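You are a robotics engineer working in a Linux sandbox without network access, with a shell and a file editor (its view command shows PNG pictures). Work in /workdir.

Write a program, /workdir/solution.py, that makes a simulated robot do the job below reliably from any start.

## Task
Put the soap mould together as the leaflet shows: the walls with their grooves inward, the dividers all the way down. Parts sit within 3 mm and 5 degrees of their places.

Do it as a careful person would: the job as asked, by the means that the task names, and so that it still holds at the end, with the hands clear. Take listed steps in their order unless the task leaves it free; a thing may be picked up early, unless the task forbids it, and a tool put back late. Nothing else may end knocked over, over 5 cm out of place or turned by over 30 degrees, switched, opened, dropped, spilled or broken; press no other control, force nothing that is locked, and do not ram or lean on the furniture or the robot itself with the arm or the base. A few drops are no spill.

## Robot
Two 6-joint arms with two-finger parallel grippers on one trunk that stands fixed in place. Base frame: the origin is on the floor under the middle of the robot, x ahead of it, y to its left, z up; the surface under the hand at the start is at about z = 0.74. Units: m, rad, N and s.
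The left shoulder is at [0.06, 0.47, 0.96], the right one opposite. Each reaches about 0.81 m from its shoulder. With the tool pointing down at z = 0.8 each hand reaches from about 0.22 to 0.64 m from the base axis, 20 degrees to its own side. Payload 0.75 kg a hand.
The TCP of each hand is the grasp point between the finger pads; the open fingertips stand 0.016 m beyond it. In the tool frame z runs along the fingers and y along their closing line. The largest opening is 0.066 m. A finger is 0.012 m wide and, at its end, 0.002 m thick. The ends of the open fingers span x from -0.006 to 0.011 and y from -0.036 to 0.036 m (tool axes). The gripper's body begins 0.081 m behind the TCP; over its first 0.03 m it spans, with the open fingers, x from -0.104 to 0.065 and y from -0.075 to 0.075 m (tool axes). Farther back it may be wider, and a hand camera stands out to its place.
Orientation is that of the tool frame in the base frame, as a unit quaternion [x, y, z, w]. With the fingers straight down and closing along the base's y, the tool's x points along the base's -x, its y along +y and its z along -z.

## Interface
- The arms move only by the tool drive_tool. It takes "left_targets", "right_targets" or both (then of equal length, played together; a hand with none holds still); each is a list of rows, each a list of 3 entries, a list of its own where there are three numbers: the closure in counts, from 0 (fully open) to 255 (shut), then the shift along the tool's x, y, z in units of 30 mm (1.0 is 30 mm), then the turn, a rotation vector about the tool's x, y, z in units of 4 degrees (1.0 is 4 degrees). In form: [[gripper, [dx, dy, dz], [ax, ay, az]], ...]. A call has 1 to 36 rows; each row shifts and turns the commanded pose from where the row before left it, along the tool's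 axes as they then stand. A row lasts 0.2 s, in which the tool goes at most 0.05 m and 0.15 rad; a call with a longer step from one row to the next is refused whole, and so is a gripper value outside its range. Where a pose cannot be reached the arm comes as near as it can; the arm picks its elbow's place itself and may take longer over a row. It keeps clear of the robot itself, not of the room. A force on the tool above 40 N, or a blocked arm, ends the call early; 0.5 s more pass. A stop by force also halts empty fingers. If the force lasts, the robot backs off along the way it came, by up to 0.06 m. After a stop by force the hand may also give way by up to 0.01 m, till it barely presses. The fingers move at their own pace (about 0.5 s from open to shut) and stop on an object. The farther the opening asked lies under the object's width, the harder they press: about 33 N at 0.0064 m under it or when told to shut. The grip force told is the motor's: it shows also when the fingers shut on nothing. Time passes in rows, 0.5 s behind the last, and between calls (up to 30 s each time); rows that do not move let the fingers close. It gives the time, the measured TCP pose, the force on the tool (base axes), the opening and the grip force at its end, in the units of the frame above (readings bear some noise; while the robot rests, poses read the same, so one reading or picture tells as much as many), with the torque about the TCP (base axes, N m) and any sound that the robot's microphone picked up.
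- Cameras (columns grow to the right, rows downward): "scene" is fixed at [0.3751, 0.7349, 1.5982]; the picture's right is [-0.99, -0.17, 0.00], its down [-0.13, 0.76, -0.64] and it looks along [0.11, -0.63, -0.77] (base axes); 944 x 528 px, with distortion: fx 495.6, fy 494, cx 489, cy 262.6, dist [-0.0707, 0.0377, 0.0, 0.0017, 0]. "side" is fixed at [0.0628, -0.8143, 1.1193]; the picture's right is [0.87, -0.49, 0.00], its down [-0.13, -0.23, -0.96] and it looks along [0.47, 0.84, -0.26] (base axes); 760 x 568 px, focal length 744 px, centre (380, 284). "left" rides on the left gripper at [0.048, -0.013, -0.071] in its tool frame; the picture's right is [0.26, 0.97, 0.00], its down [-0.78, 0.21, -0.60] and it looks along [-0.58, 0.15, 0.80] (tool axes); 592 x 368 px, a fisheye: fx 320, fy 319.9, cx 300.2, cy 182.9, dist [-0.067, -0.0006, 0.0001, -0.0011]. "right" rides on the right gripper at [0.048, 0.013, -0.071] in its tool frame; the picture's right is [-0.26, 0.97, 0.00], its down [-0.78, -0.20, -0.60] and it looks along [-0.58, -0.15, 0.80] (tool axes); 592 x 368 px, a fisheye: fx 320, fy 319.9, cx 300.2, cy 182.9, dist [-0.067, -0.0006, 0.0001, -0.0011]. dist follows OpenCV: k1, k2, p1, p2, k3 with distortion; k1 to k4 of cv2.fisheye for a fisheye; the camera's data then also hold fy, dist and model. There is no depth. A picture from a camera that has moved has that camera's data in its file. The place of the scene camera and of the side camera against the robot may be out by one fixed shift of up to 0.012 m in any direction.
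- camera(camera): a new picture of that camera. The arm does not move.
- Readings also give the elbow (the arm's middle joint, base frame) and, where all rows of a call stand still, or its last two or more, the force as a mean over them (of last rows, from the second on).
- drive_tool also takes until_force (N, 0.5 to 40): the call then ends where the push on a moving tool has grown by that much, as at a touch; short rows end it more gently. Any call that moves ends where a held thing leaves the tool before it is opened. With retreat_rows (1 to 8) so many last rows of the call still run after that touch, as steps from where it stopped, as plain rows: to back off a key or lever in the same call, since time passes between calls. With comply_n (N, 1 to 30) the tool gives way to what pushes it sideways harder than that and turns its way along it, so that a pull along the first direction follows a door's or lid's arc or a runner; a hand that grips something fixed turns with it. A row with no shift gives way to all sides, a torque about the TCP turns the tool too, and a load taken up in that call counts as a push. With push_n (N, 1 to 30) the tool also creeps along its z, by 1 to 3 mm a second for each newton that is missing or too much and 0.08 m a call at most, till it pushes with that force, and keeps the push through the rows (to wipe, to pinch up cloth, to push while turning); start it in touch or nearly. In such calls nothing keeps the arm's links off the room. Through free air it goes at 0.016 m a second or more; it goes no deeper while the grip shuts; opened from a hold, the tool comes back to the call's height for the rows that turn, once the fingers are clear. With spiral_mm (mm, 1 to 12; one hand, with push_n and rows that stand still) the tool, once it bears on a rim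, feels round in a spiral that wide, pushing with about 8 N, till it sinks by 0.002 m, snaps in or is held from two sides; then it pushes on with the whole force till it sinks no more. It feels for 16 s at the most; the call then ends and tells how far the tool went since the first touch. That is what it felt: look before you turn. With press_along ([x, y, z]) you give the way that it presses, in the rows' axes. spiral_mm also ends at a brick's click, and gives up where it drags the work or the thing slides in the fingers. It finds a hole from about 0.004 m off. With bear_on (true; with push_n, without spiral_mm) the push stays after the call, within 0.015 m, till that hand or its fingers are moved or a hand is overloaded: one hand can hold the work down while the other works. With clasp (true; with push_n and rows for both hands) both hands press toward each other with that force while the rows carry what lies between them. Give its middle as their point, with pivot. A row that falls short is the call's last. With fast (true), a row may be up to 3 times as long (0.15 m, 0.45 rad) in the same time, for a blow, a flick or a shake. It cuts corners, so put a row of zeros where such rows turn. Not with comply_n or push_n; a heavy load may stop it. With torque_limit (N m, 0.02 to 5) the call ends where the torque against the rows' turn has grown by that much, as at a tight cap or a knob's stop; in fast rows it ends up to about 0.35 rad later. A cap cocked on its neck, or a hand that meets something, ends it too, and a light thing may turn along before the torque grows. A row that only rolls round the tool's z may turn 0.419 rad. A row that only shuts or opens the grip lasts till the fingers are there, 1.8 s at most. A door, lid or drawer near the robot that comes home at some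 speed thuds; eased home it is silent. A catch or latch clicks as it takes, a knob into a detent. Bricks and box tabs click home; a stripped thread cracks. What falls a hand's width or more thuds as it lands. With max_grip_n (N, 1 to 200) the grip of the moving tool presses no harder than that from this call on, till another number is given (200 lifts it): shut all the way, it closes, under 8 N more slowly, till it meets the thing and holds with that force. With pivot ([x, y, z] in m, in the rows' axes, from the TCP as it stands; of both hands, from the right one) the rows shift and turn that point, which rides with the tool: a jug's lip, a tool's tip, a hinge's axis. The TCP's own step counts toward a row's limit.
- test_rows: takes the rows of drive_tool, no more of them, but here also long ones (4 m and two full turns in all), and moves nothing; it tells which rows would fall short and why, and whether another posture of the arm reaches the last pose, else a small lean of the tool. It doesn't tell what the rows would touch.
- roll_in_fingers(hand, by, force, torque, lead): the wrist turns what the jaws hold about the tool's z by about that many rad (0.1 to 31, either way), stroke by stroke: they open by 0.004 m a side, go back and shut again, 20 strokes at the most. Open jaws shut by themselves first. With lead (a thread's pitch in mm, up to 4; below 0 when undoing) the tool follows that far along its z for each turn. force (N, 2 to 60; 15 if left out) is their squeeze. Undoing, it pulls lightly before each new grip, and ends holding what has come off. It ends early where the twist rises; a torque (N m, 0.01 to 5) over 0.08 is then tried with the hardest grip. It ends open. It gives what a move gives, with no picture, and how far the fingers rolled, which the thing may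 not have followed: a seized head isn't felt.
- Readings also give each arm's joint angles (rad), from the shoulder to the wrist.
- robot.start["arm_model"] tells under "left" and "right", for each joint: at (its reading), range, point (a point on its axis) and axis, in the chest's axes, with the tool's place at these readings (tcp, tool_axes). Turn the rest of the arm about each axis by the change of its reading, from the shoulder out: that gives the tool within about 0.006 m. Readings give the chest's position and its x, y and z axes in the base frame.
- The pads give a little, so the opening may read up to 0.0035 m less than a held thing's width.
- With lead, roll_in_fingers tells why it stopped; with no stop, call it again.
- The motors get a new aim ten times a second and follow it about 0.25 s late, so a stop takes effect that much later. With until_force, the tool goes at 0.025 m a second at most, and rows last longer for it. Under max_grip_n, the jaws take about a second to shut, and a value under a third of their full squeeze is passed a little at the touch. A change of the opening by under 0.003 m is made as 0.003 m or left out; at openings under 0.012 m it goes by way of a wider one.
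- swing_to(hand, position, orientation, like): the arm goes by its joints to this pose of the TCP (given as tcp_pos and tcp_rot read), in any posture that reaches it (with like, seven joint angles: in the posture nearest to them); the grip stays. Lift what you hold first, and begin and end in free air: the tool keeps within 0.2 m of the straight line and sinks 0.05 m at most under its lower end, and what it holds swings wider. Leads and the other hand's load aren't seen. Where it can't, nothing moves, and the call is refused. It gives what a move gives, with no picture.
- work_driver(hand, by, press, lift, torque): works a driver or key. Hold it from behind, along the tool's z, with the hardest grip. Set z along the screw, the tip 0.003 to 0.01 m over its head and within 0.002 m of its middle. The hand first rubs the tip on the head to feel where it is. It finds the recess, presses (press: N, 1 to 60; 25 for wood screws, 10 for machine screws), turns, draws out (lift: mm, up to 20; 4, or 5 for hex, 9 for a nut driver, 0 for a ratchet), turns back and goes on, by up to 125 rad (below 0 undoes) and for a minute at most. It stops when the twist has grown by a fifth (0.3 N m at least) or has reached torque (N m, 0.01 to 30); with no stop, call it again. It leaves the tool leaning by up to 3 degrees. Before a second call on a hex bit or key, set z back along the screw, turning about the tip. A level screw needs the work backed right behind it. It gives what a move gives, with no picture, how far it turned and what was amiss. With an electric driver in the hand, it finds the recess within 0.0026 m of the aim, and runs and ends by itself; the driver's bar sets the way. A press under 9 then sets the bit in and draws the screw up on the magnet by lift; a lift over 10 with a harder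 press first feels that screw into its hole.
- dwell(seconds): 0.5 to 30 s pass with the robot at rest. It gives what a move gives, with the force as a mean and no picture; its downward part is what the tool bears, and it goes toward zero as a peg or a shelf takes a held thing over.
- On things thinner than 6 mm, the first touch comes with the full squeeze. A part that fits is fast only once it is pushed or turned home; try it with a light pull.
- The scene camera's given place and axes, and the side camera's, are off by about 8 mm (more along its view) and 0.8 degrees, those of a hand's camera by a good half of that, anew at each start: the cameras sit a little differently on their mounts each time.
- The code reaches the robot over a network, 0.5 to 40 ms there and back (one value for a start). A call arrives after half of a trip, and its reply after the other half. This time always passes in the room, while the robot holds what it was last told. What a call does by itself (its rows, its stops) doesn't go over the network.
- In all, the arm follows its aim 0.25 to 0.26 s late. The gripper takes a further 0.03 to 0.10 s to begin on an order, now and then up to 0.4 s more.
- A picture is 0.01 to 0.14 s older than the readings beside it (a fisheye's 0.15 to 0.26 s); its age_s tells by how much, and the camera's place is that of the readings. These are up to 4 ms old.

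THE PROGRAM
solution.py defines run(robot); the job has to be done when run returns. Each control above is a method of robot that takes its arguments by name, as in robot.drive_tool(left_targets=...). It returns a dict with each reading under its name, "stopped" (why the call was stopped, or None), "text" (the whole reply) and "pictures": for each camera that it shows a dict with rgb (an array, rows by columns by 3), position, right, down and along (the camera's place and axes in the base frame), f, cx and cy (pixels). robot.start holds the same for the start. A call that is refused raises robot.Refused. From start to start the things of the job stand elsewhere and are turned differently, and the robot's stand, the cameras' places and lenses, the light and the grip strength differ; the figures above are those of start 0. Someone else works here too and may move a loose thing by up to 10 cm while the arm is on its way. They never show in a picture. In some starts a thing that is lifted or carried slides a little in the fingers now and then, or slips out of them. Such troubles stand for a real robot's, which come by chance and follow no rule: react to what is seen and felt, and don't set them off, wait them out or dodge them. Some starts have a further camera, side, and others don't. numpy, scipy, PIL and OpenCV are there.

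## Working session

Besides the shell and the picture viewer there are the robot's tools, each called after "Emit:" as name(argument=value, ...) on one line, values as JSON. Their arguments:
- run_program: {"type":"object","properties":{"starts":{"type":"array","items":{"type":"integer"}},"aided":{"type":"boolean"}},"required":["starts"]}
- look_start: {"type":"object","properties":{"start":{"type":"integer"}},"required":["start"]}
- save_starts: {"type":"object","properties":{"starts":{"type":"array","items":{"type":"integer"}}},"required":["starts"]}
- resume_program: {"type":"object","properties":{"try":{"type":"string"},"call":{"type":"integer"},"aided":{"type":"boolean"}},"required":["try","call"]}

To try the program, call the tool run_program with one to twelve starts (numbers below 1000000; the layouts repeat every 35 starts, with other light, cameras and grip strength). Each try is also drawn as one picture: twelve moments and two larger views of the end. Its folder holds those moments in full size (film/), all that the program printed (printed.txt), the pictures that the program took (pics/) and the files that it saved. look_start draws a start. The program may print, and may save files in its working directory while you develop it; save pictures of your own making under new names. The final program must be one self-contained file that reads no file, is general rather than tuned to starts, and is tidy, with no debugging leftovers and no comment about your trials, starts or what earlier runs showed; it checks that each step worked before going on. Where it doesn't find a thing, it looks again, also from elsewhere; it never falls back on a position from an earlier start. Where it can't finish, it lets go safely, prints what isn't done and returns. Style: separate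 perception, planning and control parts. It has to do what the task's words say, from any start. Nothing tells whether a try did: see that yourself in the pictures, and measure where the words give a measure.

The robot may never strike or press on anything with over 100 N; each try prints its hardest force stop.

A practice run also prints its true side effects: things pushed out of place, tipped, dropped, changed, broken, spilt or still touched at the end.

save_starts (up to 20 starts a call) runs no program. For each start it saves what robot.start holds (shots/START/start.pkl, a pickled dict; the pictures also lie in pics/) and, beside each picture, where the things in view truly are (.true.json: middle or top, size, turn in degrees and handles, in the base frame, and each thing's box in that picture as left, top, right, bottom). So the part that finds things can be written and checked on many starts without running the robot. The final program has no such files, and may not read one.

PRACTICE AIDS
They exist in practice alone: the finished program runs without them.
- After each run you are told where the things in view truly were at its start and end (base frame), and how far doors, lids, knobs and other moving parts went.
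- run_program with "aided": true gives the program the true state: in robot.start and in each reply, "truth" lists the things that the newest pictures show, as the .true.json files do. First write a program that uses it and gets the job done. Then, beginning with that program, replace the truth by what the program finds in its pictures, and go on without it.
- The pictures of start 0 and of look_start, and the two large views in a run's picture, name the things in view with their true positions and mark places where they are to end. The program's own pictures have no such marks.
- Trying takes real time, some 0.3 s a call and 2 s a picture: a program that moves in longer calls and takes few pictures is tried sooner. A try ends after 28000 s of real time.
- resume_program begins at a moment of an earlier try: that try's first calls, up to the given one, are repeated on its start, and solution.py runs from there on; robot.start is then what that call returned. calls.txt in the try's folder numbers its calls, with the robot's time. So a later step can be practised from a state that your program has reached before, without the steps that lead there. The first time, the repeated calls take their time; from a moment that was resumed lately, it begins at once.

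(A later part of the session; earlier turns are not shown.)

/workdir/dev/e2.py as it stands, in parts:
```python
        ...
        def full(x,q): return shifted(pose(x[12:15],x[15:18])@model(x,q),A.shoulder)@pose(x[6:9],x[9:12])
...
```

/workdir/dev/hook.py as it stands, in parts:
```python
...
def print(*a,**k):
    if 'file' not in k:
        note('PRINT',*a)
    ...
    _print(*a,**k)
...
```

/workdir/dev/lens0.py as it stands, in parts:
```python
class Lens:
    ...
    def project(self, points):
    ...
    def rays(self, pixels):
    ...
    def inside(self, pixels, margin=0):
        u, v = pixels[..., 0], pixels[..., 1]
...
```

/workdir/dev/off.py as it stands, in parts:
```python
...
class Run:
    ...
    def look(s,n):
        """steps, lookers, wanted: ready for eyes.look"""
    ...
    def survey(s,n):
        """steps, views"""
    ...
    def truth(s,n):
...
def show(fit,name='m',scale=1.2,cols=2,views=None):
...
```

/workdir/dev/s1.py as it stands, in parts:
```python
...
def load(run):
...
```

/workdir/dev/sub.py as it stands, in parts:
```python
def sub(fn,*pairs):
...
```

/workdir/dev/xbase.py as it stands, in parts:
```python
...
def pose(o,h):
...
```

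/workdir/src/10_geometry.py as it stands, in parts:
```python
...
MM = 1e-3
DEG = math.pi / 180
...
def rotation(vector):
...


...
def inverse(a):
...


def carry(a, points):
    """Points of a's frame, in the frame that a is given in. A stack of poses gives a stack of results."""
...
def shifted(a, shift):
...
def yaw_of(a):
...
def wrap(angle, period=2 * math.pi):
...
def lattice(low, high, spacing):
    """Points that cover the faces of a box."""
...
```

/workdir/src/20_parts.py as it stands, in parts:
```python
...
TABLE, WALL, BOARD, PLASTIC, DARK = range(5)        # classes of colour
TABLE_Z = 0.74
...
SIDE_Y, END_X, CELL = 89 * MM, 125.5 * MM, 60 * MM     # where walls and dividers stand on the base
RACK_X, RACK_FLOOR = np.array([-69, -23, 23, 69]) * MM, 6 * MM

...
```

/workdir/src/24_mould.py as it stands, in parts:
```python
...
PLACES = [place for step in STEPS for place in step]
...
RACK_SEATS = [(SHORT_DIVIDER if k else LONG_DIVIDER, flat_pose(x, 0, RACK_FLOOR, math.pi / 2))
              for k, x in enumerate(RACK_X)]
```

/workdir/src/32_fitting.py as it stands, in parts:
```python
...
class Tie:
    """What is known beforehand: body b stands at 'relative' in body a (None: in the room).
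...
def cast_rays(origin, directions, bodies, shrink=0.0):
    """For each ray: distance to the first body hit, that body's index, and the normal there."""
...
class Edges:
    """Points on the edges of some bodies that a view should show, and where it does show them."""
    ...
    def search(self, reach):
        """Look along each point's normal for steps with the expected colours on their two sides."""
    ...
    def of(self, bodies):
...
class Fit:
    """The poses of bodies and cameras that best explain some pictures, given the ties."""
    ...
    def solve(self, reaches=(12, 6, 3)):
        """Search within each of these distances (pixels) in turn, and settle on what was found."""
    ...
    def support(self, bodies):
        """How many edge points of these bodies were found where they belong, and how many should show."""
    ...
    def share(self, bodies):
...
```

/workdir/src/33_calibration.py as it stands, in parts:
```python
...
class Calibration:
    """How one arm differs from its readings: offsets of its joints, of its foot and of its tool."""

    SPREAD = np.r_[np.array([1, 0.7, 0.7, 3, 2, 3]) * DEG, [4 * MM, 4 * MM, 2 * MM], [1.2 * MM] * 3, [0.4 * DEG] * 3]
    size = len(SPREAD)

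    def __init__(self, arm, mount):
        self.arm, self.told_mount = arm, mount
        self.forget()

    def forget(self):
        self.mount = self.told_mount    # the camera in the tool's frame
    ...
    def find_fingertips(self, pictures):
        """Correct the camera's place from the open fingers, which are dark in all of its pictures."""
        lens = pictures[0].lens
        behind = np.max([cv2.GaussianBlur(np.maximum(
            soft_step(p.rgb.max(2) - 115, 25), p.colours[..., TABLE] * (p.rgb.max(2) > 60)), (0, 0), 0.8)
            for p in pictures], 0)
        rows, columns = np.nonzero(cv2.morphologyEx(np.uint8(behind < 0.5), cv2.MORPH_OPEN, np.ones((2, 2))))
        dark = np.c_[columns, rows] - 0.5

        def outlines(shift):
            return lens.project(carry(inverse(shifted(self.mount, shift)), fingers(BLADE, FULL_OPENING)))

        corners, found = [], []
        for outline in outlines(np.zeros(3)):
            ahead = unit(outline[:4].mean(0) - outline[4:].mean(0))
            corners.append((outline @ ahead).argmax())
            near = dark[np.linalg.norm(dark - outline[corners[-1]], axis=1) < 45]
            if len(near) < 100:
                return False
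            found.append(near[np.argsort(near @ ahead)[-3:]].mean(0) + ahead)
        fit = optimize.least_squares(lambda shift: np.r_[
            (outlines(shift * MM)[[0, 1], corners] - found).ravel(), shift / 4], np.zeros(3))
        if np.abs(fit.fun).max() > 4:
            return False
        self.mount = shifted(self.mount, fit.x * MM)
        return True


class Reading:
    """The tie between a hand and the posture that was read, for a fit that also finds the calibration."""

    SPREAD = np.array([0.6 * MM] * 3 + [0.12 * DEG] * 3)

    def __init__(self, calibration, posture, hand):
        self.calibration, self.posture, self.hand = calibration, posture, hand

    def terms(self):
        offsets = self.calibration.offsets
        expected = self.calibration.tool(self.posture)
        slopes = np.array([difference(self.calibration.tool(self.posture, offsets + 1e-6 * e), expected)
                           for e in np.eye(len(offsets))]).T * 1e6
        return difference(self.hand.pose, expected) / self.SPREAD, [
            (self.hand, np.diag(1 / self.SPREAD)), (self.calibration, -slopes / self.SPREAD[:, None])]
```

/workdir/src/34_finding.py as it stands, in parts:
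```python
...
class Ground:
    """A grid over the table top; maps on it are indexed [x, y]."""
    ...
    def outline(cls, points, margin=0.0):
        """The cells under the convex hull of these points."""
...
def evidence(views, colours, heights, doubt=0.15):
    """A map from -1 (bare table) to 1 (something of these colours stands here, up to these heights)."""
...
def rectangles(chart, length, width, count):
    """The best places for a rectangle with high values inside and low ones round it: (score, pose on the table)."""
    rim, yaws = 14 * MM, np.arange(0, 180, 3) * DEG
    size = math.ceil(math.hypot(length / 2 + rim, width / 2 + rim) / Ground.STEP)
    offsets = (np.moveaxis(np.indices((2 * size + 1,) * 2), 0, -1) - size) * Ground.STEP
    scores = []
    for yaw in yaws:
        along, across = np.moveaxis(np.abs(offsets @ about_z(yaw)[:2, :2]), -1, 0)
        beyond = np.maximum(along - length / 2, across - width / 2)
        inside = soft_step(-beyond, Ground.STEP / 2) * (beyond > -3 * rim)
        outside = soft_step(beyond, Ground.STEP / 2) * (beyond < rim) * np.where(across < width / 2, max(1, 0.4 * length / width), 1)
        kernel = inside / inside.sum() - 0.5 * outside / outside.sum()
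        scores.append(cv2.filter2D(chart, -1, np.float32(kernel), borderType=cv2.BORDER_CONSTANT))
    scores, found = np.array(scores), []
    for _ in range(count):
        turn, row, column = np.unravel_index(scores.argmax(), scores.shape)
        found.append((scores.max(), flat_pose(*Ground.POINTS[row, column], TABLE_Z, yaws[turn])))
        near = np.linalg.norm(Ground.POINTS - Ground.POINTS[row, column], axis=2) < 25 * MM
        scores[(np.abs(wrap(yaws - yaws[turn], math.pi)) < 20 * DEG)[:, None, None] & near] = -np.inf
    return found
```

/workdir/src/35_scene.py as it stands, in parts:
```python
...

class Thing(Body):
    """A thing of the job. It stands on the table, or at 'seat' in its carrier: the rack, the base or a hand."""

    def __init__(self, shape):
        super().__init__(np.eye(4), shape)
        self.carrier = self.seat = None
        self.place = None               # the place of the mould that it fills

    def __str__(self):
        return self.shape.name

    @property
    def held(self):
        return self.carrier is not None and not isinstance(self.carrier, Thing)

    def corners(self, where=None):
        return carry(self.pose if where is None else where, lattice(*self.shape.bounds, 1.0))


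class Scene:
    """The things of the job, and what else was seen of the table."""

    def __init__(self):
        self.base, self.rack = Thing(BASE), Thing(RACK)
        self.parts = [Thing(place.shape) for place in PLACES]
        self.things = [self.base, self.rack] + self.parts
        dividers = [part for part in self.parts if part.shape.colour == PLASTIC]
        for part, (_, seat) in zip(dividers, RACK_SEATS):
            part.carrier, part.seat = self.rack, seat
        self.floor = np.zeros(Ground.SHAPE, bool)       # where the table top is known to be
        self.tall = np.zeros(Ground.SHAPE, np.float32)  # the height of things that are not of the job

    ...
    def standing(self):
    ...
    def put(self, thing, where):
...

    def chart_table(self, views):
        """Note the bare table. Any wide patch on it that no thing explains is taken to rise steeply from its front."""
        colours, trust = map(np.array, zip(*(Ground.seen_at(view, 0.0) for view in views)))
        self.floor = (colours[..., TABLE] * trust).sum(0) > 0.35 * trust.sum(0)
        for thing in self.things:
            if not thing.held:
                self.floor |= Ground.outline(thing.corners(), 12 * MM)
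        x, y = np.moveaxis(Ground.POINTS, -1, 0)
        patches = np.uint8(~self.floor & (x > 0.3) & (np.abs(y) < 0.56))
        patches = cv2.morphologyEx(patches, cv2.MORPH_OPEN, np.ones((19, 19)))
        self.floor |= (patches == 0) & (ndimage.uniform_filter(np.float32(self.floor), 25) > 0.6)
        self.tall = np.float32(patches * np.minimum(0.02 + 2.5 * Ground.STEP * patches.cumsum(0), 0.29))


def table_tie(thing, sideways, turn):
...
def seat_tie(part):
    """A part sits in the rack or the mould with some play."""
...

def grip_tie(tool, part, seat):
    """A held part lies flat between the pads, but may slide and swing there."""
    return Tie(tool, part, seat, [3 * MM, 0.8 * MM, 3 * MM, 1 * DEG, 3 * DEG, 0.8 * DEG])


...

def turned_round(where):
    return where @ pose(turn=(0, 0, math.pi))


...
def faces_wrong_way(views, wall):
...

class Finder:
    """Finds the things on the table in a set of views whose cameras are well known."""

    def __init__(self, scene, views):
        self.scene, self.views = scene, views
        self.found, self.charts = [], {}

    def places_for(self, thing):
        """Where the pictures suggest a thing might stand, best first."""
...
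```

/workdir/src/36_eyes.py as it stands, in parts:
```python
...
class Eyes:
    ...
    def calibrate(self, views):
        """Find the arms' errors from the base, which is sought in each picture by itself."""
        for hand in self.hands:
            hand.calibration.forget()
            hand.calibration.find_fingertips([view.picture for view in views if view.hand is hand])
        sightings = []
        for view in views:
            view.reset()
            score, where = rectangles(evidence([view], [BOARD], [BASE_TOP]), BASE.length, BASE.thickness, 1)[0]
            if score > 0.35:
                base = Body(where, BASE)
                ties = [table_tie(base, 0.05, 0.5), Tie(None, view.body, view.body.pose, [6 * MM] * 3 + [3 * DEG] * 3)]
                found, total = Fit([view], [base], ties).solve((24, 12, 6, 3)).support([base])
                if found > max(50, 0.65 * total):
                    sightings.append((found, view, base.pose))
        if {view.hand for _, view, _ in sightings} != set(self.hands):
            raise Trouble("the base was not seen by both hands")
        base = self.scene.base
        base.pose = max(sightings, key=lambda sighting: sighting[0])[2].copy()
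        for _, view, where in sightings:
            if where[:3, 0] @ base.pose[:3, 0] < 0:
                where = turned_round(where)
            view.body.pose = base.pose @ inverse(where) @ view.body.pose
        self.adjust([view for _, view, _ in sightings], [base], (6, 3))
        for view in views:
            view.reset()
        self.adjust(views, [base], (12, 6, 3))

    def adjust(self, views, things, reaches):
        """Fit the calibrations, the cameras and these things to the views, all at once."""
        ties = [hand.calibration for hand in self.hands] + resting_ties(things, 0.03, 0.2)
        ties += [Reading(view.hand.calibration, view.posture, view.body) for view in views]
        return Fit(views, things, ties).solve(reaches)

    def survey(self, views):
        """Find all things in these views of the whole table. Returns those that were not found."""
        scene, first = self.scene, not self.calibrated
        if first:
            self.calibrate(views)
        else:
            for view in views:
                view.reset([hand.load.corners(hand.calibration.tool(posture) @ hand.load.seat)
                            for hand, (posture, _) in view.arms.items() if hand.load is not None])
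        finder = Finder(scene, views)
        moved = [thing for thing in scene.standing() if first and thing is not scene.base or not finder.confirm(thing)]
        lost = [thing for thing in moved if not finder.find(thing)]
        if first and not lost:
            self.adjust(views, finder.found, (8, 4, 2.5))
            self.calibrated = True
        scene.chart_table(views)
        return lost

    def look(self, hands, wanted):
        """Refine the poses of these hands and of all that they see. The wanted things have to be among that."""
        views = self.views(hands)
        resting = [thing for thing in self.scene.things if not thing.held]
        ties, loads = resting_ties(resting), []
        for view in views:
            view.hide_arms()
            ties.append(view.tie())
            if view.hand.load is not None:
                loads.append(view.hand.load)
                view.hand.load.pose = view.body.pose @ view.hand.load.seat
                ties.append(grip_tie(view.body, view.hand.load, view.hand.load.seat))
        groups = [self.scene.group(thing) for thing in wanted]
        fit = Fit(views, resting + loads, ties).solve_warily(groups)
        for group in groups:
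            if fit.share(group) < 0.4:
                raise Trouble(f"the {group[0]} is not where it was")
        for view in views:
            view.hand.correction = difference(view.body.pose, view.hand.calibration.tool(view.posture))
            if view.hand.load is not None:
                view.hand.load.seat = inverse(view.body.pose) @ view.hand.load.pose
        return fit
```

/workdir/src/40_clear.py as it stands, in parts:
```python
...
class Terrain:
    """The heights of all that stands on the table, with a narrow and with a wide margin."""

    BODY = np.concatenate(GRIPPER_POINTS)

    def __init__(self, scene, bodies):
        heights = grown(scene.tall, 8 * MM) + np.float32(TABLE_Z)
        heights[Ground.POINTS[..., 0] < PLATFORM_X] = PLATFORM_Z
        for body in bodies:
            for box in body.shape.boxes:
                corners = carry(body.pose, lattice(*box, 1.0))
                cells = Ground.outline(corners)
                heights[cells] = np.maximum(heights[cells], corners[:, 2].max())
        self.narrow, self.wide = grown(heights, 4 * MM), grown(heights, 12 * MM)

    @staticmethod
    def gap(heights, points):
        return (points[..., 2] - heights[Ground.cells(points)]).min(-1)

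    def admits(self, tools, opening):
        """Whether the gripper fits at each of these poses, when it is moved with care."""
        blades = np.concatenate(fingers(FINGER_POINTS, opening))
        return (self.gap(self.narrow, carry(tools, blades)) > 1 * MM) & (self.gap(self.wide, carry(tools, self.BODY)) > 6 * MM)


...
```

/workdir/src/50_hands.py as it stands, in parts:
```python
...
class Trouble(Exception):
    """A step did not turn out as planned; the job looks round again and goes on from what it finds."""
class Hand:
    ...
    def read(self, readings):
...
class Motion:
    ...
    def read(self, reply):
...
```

```bash
cd /workdir; python3 - <<'EOF'
exec(open('/workdir/dev/sub.py').read())
sub('src/33_calibration.py',
'[1.2 * MM] * 3, [0.4 * DEG] * 3]','[5 * MM] * 3, [0.4 * DEG] * 3]',
'''        """Correct the camera's place from the open fingers, which are dark in all of its pictures."""
''','''        """The tool's offset is mostly the camera's. Tell them apart by the open fingers, which are dark in all pictures."""
        self.move_camera(self.offsets[9:12] @ rotation(self.offsets[12:]))
''',
'''                return False
            found.append''','''                return
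            found.append''',
('''        if np.abs(fit.fun).max() > 4:''','''

class Reading'''),'''        if np.abs(fit.fun).max() < 4 and np.abs(fit.x).max() < 5:
            self.move_camera(fit.x * MM)

    def move_camera(self, shift):
        """Shift the camera against the tool, and leave it where it is in the room."""
        self.mount = shifted(self.mount, shift)
        self.offsets[9:12] -= rotation(self.offsets[12:]) @ shift
''')
sub('src/34_finding.py',
'''        scores[(np.abs(wrap(yaws - yaws[turn], math.pi)) < 20 * DEG)[:, None, None] & near] = -np.inf
    return found''','''        scores[(np.abs(wrap(yaws - yaws[turn], math.pi)) < 20 * DEG)[:, None, None] & near] = -np.inf
    return found


class Haze:
    """For each spot in the air over the table: how well the views agree on a colour there that no known thing explains."""

    LEVELS = 28

    def __init__(self, views, colour, known, floor):
        cells = np.argwhere(np.repeat(floor[..., None], self.LEVELS, 2))
        total, weight = np.zeros(len(cells)), np.full(len(cells), 0.8)
        for view in views:
            open_ = np.flatnonzero(total > -1.5)
            votes, trust = self.votes(view, colour, known, self.points(cells[open_]))
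            total[open_] += trust * votes
            weight[open_] += trust
        self.values = np.full(Ground.SHAPE + (self.LEVELS,), -0.7, np.float32)
        self.values[tuple(cells.T)] = total / weight

    @staticmethod
    def points(cells):
        return np.r_[Ground.ORIGIN, TABLE_Z + Ground.STEP / 2] + Ground.STEP * cells

    @staticmethod
    def votes(view, colour, known, points):
        picture, camera = view.picture, view.camera
        pixels = np.moveaxis(np.mgrid[:picture.lens.height:2, :picture.lens.width:2][::-1], 0, -1)
        depth, index, _ = cast_rays(camera[:3, 3], picture.lens.rays(pixels.reshape(-1, 2)) @ camera[:3, :3].T, known)
        explained = np.array([thing.shape.colour == colour for thing in known] + [False])[index]
        explained = cv2.dilate(np.uint8(explained).reshape(pixels.shape[:2]), np.ones((3, 3)))
        local = carry(inverse(camera), points)
        places, distance = picture.lens.project(local), np.linalg.norm(local, axis=1)
        column, row = np.clip(np.rint(places).astype(int), 0, [picture.lens.width - 1, picture.lens.height - 1]).T
        shown, dark = picture.colours[row, column, colour], picture.colours[row, column, DARK]
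        trust = picture.lens.inside(places) & (picture.blind[row, column] == 0) & (local[:, 2] > 0.3 * distance) \\
            & (distance < depth.reshape(explained.shape)[row // 2, column // 2] + 2 * MM)
        votes = shown * (1 - 0.75 * explained[row // 2, column // 2]) - (1 - shown - dark)
        return votes, trust * (1 - 0.7 * dark) * np.minimum(0.4 / distance, 1) ** 2

    def merits(self, poses, points):
        cells = (carry(poses, points) - self.points(0)) / Ground.STEP
        sunk = np.maximum(-0.5 - cells[..., 2], 0)
        return (ndimage.map_coordinates(self.values, np.moveaxis(cells, -1, 0), order=1, mode="nearest") - sunk).mean(-1)

    def poses(self, shape, count):
        """The best poses for a part that lies anyhow, no two of them alike."""
        random, odds = np.random.default_rng(0), np.maximum(self.values - 0.15, 0).ravel().astype(float) ** 2
        if not odds.any():
            return []
        middle = np.array([0, 0, BREADTH / 2])
        points = lattice((-shape.length / 2 + 3 * MM, 2 * MM - shape.thickness / 2, 3 * MM - BREADTH / 2),
                         (shape.length / 2 - 3 * MM, shape.thickness / 2 - 2 * MM, BREADTH / 2 - 3 * MM), 20 * MM)
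        poses = np.tile(np.eye(4), (6000, 1, 1))
        poses[:, :3, 3] = self.points(np.array(np.unravel_index(
            random.choice(len(odds), len(poses), p=odds / odds.sum()), self.values.shape)).T)
        poses[:, :3, :3] = Rotation.from_euler("ZYX", random.normal(size=(len(poses), 3)) * [9, 0.2, 9]).as_matrix()
        poses = poses[np.argsort(-self.merits(poses, points))[:150]]
        for size in np.geomspace(1, 0.06, 40):
            tried = np.repeat(poses[:, None], 9, 1)
            steps = size * random.normal(size=(len(poses), 8, 6)) * (random.random((len(poses), 8, 6)) < 0.5)
            tried[:, 1:, :3, 3] += (poses[:, None, :3, :3] @ (steps[..., :3, None] * [[0.03], [0.012], [0.012]]))[..., 0]
            tried[:, 1:, :3, :3] @= Rotation.from_rotvec(
                (steps[..., 3:] * [0.7, 0.2, 0.2]).reshape(-1, 3)).as_matrix().reshape(-1, 8, 3, 3)
            poses = tried[np.arange(len(poses)), self.merits(tried, points).argmax(1)]
        found = []
        for where in poses[np.argsort(-self.merits(poses, points))]:
            spots = cKDTree(carry(where, points))
            if len(found) < count and all(spots.query(carry(other, points))[0].mean() > 7 * MM for other in found):
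                found.append(where)
        return [where @ pose(turn=(roll, 0, 0)) @ pose(-middle) for where in found for roll in (0, math.pi)]''')
sub('src/20_parts.py','''RACK_X, RACK_FLOOR =''','''BREADTH = 44.5 * MM     # of all parts, from foot to top, tabs aside
RACK_X, RACK_FLOOR =''')
sub('src/35_scene.py',
('class Thing(Body):','    def __str__'),'''class Thing(Body):
    """A thing of the job. It stands on the table, lies anyhow, or is at 'seat' in its carrier: the rack, the base or a hand."""

    def __init__(self, shape):
        super().__init__(np.eye(4), shape)
        self.carrier = self.seat = None
        self.place = None               # the place of the mould that it fills
        self.loose = False              # it lies anyhow

    def release(self):
        self.carrier = self.seat = self.place = None
        self.loose = True

''',
'''    def chart_table(''','''    def settle(self, part):
        """Note whether a loose part is in fact seated in the mould, or stands on the table."""
        ends, filled = part.shape.bounds * [1, 0, 0], [other.place for other in self.parts]
        for place in [place for place in PLACES if place.shape is part.shape and place not in filled]:
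            for seat in place.seats:
                off = inverse(self.base.pose @ seat) @ part.pose
                if (np.abs(carry(off, ends) - ends) < self.SEATED).all() and off[2, 2] > math.cos(6 * DEG):
                    part.carrier, part.seat, part.place, part.loose = self.base, seat, place, False
        if part.pose[2, 2] > math.cos(5 * DEG) and (carry(part.pose, ends)[:, 2] < TABLE_Z + 3 * MM).all():
            part.loose = False

    def chart_table(''',
'''    """The things of the job, and what else was seen of the table."""
''','''    """The things of the job, and what else was seen of the table."""

    SEATED = np.array([3.5, 3.5, 2.5]) * MM     # how far off its seat a part may seem: along, across and upward
''',
('def grip_tie(','def turned_round'),'''def grip_tie(tool, part, seat, by_edges=False):
    """A held part lies flat between the pads, but may slide and swing there."""
    if by_edges:
        return Tie(tool, part, seat, [3 * MM, 3 * MM, 0.8 * MM, 3 * DEG, 0.8 * DEG, 3 * DEG])
    return Tie(tool, part, seat, [3 * MM, 0.8 * MM, 3 * MM, 1 * DEG, 3 * DEG, 0.8 * DEG])


def resting_tie(thing, sideways, turn):
    if thing.loose:
        return Tie(None, thing, thing.pose, [sideways] * 3 + [2 * turn, turn, turn])
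    return table_tie(thing, sideways, turn) if thing.carrier is None else seat_tie(thing)


def resting_ties(things, sideways=3 * MM, turn=1.5 * DEG):
    return [resting_tie(thing, sideways, turn) for thing in things]


''',
'''    def corners(self''','''    @property
    def by_edges(self):
        """Whether the hand that holds it has it by its top and foot instead of its faces."""
        return abs(self.seat[1, 1]) < 0.7

    def corners(self''',
('class Finder:',None),'''class Trial:
    """A thing and its load, fitted to the views from one pose. The scene is left as it was."""

    def __init__(self, finder, thing, where, loose):
        scene, views, self.loose = finder.scene, finder.views, loose
        before, group = (thing.pose, thing.loose), scene.group(thing)
        scene.put(thing, where)
        thing.loose = loose
        cameras = [Tie(None, view.body, view.body.pose, [1.2 * MM] * 3 + [0.25 * DEG] * 3) for view in views]
        fit = Fit(views, group, resting_ties(group, 20 * MM, 8 * DEG) + cameras, finder.found).solve((9, 4))
        if thing.shape.colour == WALL and not loose and faces_wrong_way(views, thing):
            thing.pose = turned_round(thing.pose)
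        found, total = fit.solve((2.5,)).support(group)
        self.merit, self.share = found - 0.6 * (total - found), found / (total + 20)
        self.pose, self.shown = thing.pose.copy(), [member for member in group[1:] if fit.share([member]) > 0.55]
        for tie in cameras:
            tie.b.pose = tie.relative
        scene.put(thing, before[0])
        thing.loose = before[1]


class Finder:
    """Finds the things on the table in a set of views whose cameras are well known."""

    SURE, LIKELY = 0.68, 0.5        # shares of a thing's edges that have to show

    def __init__(self, scene, views):
        self.scene, self.views = scene, views
        self.found, self.charts = [], {}

    def upright_poses(self, thing):
        """Where the pictures suggest that a thing might stand on the table, best first."""
        shape, group = thing.shape, self.scene.group(thing)
        colours = tuple({member.shape.colour for member in group})
        if (shape, colours) not in self.charts:
            heights = (4 * MM, 24 * MM) if shape.colour == BOARD else (6 * MM, 40 * MM)
            self.charts[shape, colours] = evidence(self.views, list(colours), heights)
        chart = self.charts[shape, colours].copy()
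        for other in self.found:
            chart[Ground.outline(other.corners(), 2 * MM)] = -0.5
        poses = [where for score, where in rectangles(chart, shape.length, shape.thickness, 4) if score > 0.2]
        return [way for where in poses for way in ([where, turned_round(where)] if len(group) > 1 else [where])]

    def seats(self, part):
        """The free seats for a part near to where it was last."""
        poses = [self.scene.rack.pose @ seat for shape, seat in RACK_SEATS if shape is part.shape]
        poses += [self.scene.base.pose @ place.seats[0] for place in PLACES if place.shape is part.shape]
        return [where for where in poses if np.linalg.norm((where - part.pose)[:2, 3]) < 70 * MM and all(
            np.linalg.norm((where - other.pose)[:2, 3]) > 20 * MM for other in self.found if other.shape is part.shape)]

    def trials(self, thing):
        """Fits of a thing from all poses worth trying, the likelier kinds first."""
        if thing in self.scene.parts:
            thing.release()
            yield from (Trial(self, thing, where, True) for where in self.seats(thing))
        if thing.shape.colour != PLASTIC:
            yield from (Trial(self, thing, where, False) for where in self.upright_poses(thing))
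        if thing in self.scene.parts and self.scene.floor.any():
            haze = Haze(self.views, thing.shape.colour, self.found, self.scene.floor)
            poses = haze.poses(thing.shape, 6)
            for pair in zip(poses[::2], poses[1::2]):
                yield max((Trial(self, thing, where, True) for where in pair), key=lambda trial: trial.merit)

    def accept(self, thing, trial):
        self.scene.put(thing, trial.pose)
        self.found += [thing] + trial.shown
        thing.loose = trial.loose
        if thing.loose:
            self.scene.settle(thing)

    def confirm(self, thing):
        """Look whether a thing still is where it was."""
        trial = Trial(self, thing, thing.pose, thing.loose)
        if trial.share >= self.SURE:
            self.accept(thing, trial)

    def find(self, thing):
        """Look for a thing wherever it might be."""
        best = None
        for trial in self.trials(thing):
            best = trial if best is None or trial.merit > best.merit else best
            if best.share >= self.SURE + 0.07:
                break
        if best is not None and best.share >= self.LIKELY:
            if best.loose and thing.shape.colour == WALL and best.pose[:3, 0] @ thing.pose[:3, 0] < 0:
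                best.pose = best.pose @ pose((0, 0, thing.shape.height), (0, math.pi, 0))    # it looks the same so
            self.accept(thing, best)

    def missing(self):
        return [thing for thing in self.scene.things if not thing.held and thing not in self.found]

    def find_missing(self):
        """Look for what has not been found yet; what a lost thing carries is lost with it."""
        for thing in self.scene.things:
            if thing in self.missing() and thing.carrier not in self.missing():
                self.find(thing)
''')
sub('src/36_eyes.py',
('''            hand.calibration.find_fingertips(''','''        sightings = []'''),'',
('''        if {view.hand for _, view, _ in sightings}''','''        for _, view, where in sightings:'''),'''        base = self.scene.base
        sightings = max(([other for other in sightings if self.agree(one[2], other[2])] for one in sightings),
                        key=lambda agreeing: sum(found ** 2 for found, _, _ in agreeing), default=[])
        if {view.hand for _, view, _ in sightings} != set(self.hands):
            raise Trouble("the base was not seen by both hands")
        base.pose = max(sightings, key=lambda sighting: sighting[0])[2].copy()
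''',
'''[base], (6, 3))''','''[base], (12, 6, 3))''',
'''    def adjust(self''','''    @staticmethod
    def agree(a, b):
        return np.linalg.norm((a - b)[:2, 3]) < 80 * MM and abs(wrap(yaw_of(a) - yaw_of(b), math.pi)) < 20 * DEG

    def adjust(self''',
('''        finder = Finder(scene, views)''','''    def look(self'''),'''        finder = Finder(scene, views)
        for thing in [scene.base] if first else scene.standing():
            finder.confirm(thing)
        finder.find_missing()
        if first and finder.found:
            self.adjust(views, finder.found, (8, 4, 2.5))
            finder.find_missing()
        if first and not finder.missing():
            for hand in self.hands:
                hand.calibration.find_fingertips([view.picture for view in views if view.hand is hand])
            self.calibrated = True
        if not finder.missing():
            scene.chart_table(views)
        return finder.missing()

''',
'view.hand.load, view.hand.load.seat))','view.hand.load, view.hand.load.seat, view.hand.load.by_edges))')
EOF
cat > dev/d3.py <<'EOF'
# survey of a logged try
exec(open('dev/off.py').read())
import time
R=Run(sys.argv[1]); n=int(sys.argv[2]); st,views=R.survey(n)
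t0=Trial.__init__
def eul(p): return Rotation.from_matrix(p[:3,:3]).as_euler('ZYX',degrees=True).round()
def tr(s,f,t,w,l):
    t0(s,f,t,w,l); print('  ',t,'L'*l,w[:3,3]*1000//1,eul(w),'->',s.pose[:3,3]*1000//1,eul(s.pose),'merit %.0f share %.2f'%(s.merit,s.share),'shown %d/%d'%(len(s.shown),len(f.scene.group(t))-1) if t.shape.colour==BOARD else '')
Trial.__init__=tr
T=time.time()
try: print('lost',list(map(str,st.eyes.survey(views))),'%.0f s'%(time.time()-T))
except Trouble as e: print(e)
if not R.S[n]['calibrated']:
    for h in st.hands: print(h.calibration.offsets/h.calibration.SPREAD,h.calibration.mount[:3,3]*1000)
for t in st.scene.parts:
    if t.loose: print('LOOSE',t,carry(t.pose,t.shape.bounds.mean(0))*1000//1,eul(t.pose))
if len(sys.argv)>3:
    for t in R.truth(n): print(t['name'],t['centre'],t['yaw'])
f=Fit(views,[t for t in st.scene.things if not t.held],[]); f.edges=[Edges(v,f.bodies).search(2.5) for v in views]
print('shares',[round(f.share([t]),2) for t in f.bodies])
L=[t for t in st.scene.parts if t.loose]
best=sorted(zip(views,f.edges),key=lambda p:-p[1].of(L or f.bodies).sum() if len(p[1]) else 0)[:4]
show(f,'m',1.2,2,[v for v,_ in best])
EOF
python3 dev/d3.py 018_start12 35; python3 dev/d3.py 018_start12 69 | tail -4;  ls runs/016_start1; grep -E "PRINT|ROUND" runs/016_start1/notes.txt
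```

```text
   base  [ 474. -160.  739.] [-1. -0. -0.] -> [ 474. -160.  739.] [-1. -0. -0.] merit 1479 share 0.95 shown 0/0
   rack  [ 463. -408.  740.] [78.  0.  0.] -> [ 461. -406.  740.] [78.  0. -0.] merit 1385 share 0.72 shown 3/4
   rack  [ 463. -408.  740.] [-102.    0.    0.] -> [ 461. -406.  740.] [-102.   -0.    0.] merit 2051 share 0.88 shown 4/4
   side wall  [432.  88. 740.] [144.   0.   0.] -> [429.  90. 739.] [144.   0.  -0.] merit 1217 share 0.90 
   side wall  [592. 228. 740.] [0. 0. 0.] -> [590. 229. 739.] [-179.    0.   -1.] merit 959 share 0.79 
   end wall  [508. 380. 740.] [51.  0.  0.] -> [507. 380. 739.] [51. -0. -0.] merit 473 share 0.89 
   end wall  [504. 264. 740.] [0. 0. 0.] -> [501. 263. 740.] [ 1. -0.  0.] merit 515 share 0.87 
lost [] 13 s
[-0.76  0.47 -0.09  1.56  1.97  0.37 -0.42  0.45  0.27  0.48 -0.02 -0.42 -0.32 -0.82  0.05] [ 48.18 -10.11 -75.44]
[-0.83 -0.35 -0.39  1.91  0.48  0.24  0.41 -0.41  0.06  0.02  0.12 -0.22 -0.12  0.08  0.03] [ 52.2   13.14 -70.86]
shares [0.96, 0.86, 0.9, 0.86, 0.9, 0.84, 0.83, 0.87, 0.87, 0.89]
lost [] 13 s
[-0.64  0.48  0.21  1.54  1.89  0.36 -0.36  0.47  0.91  0.45 -0.19 -0.31 -0.53 -0.79  0.05] [ 48.47 -10.   -75.85]
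[-0.73 -0.24 -0.62  1.9   0.54  0.22  0.35 -0.44  0.11 -0.09  0.1  -0.17  0.02  0.14  0.03] [ 52.12  13.13 -70.84]
shares [0.96, 0.88, 0.86, 0.9, 0.93, 0.83, 0.9, 0.91, 0.9, 0.8]
calls.txt
film.png
lags.pkl
log.pkl
look031.jpg
look036.jpg
look047.jpg
look050.jpg
look054.jpg
notes.txt
printed.txt
solution.py
states.pkl
[0] LOOK ROUND
[57] PRINT Setback: a move was stopped: stopped in row 8 (left hand): the held thing left the tool; the commanded pose is now the measured one
[62] LOOK ROUND
[62] PRINT Setback: the left hand finds no way back
[64] LOOK ROUND
[64] PRINT Setback: the left hand finds no way back
[66] LOOK ROUND
[66] PRINT Setback: the left hand finds no way back
```

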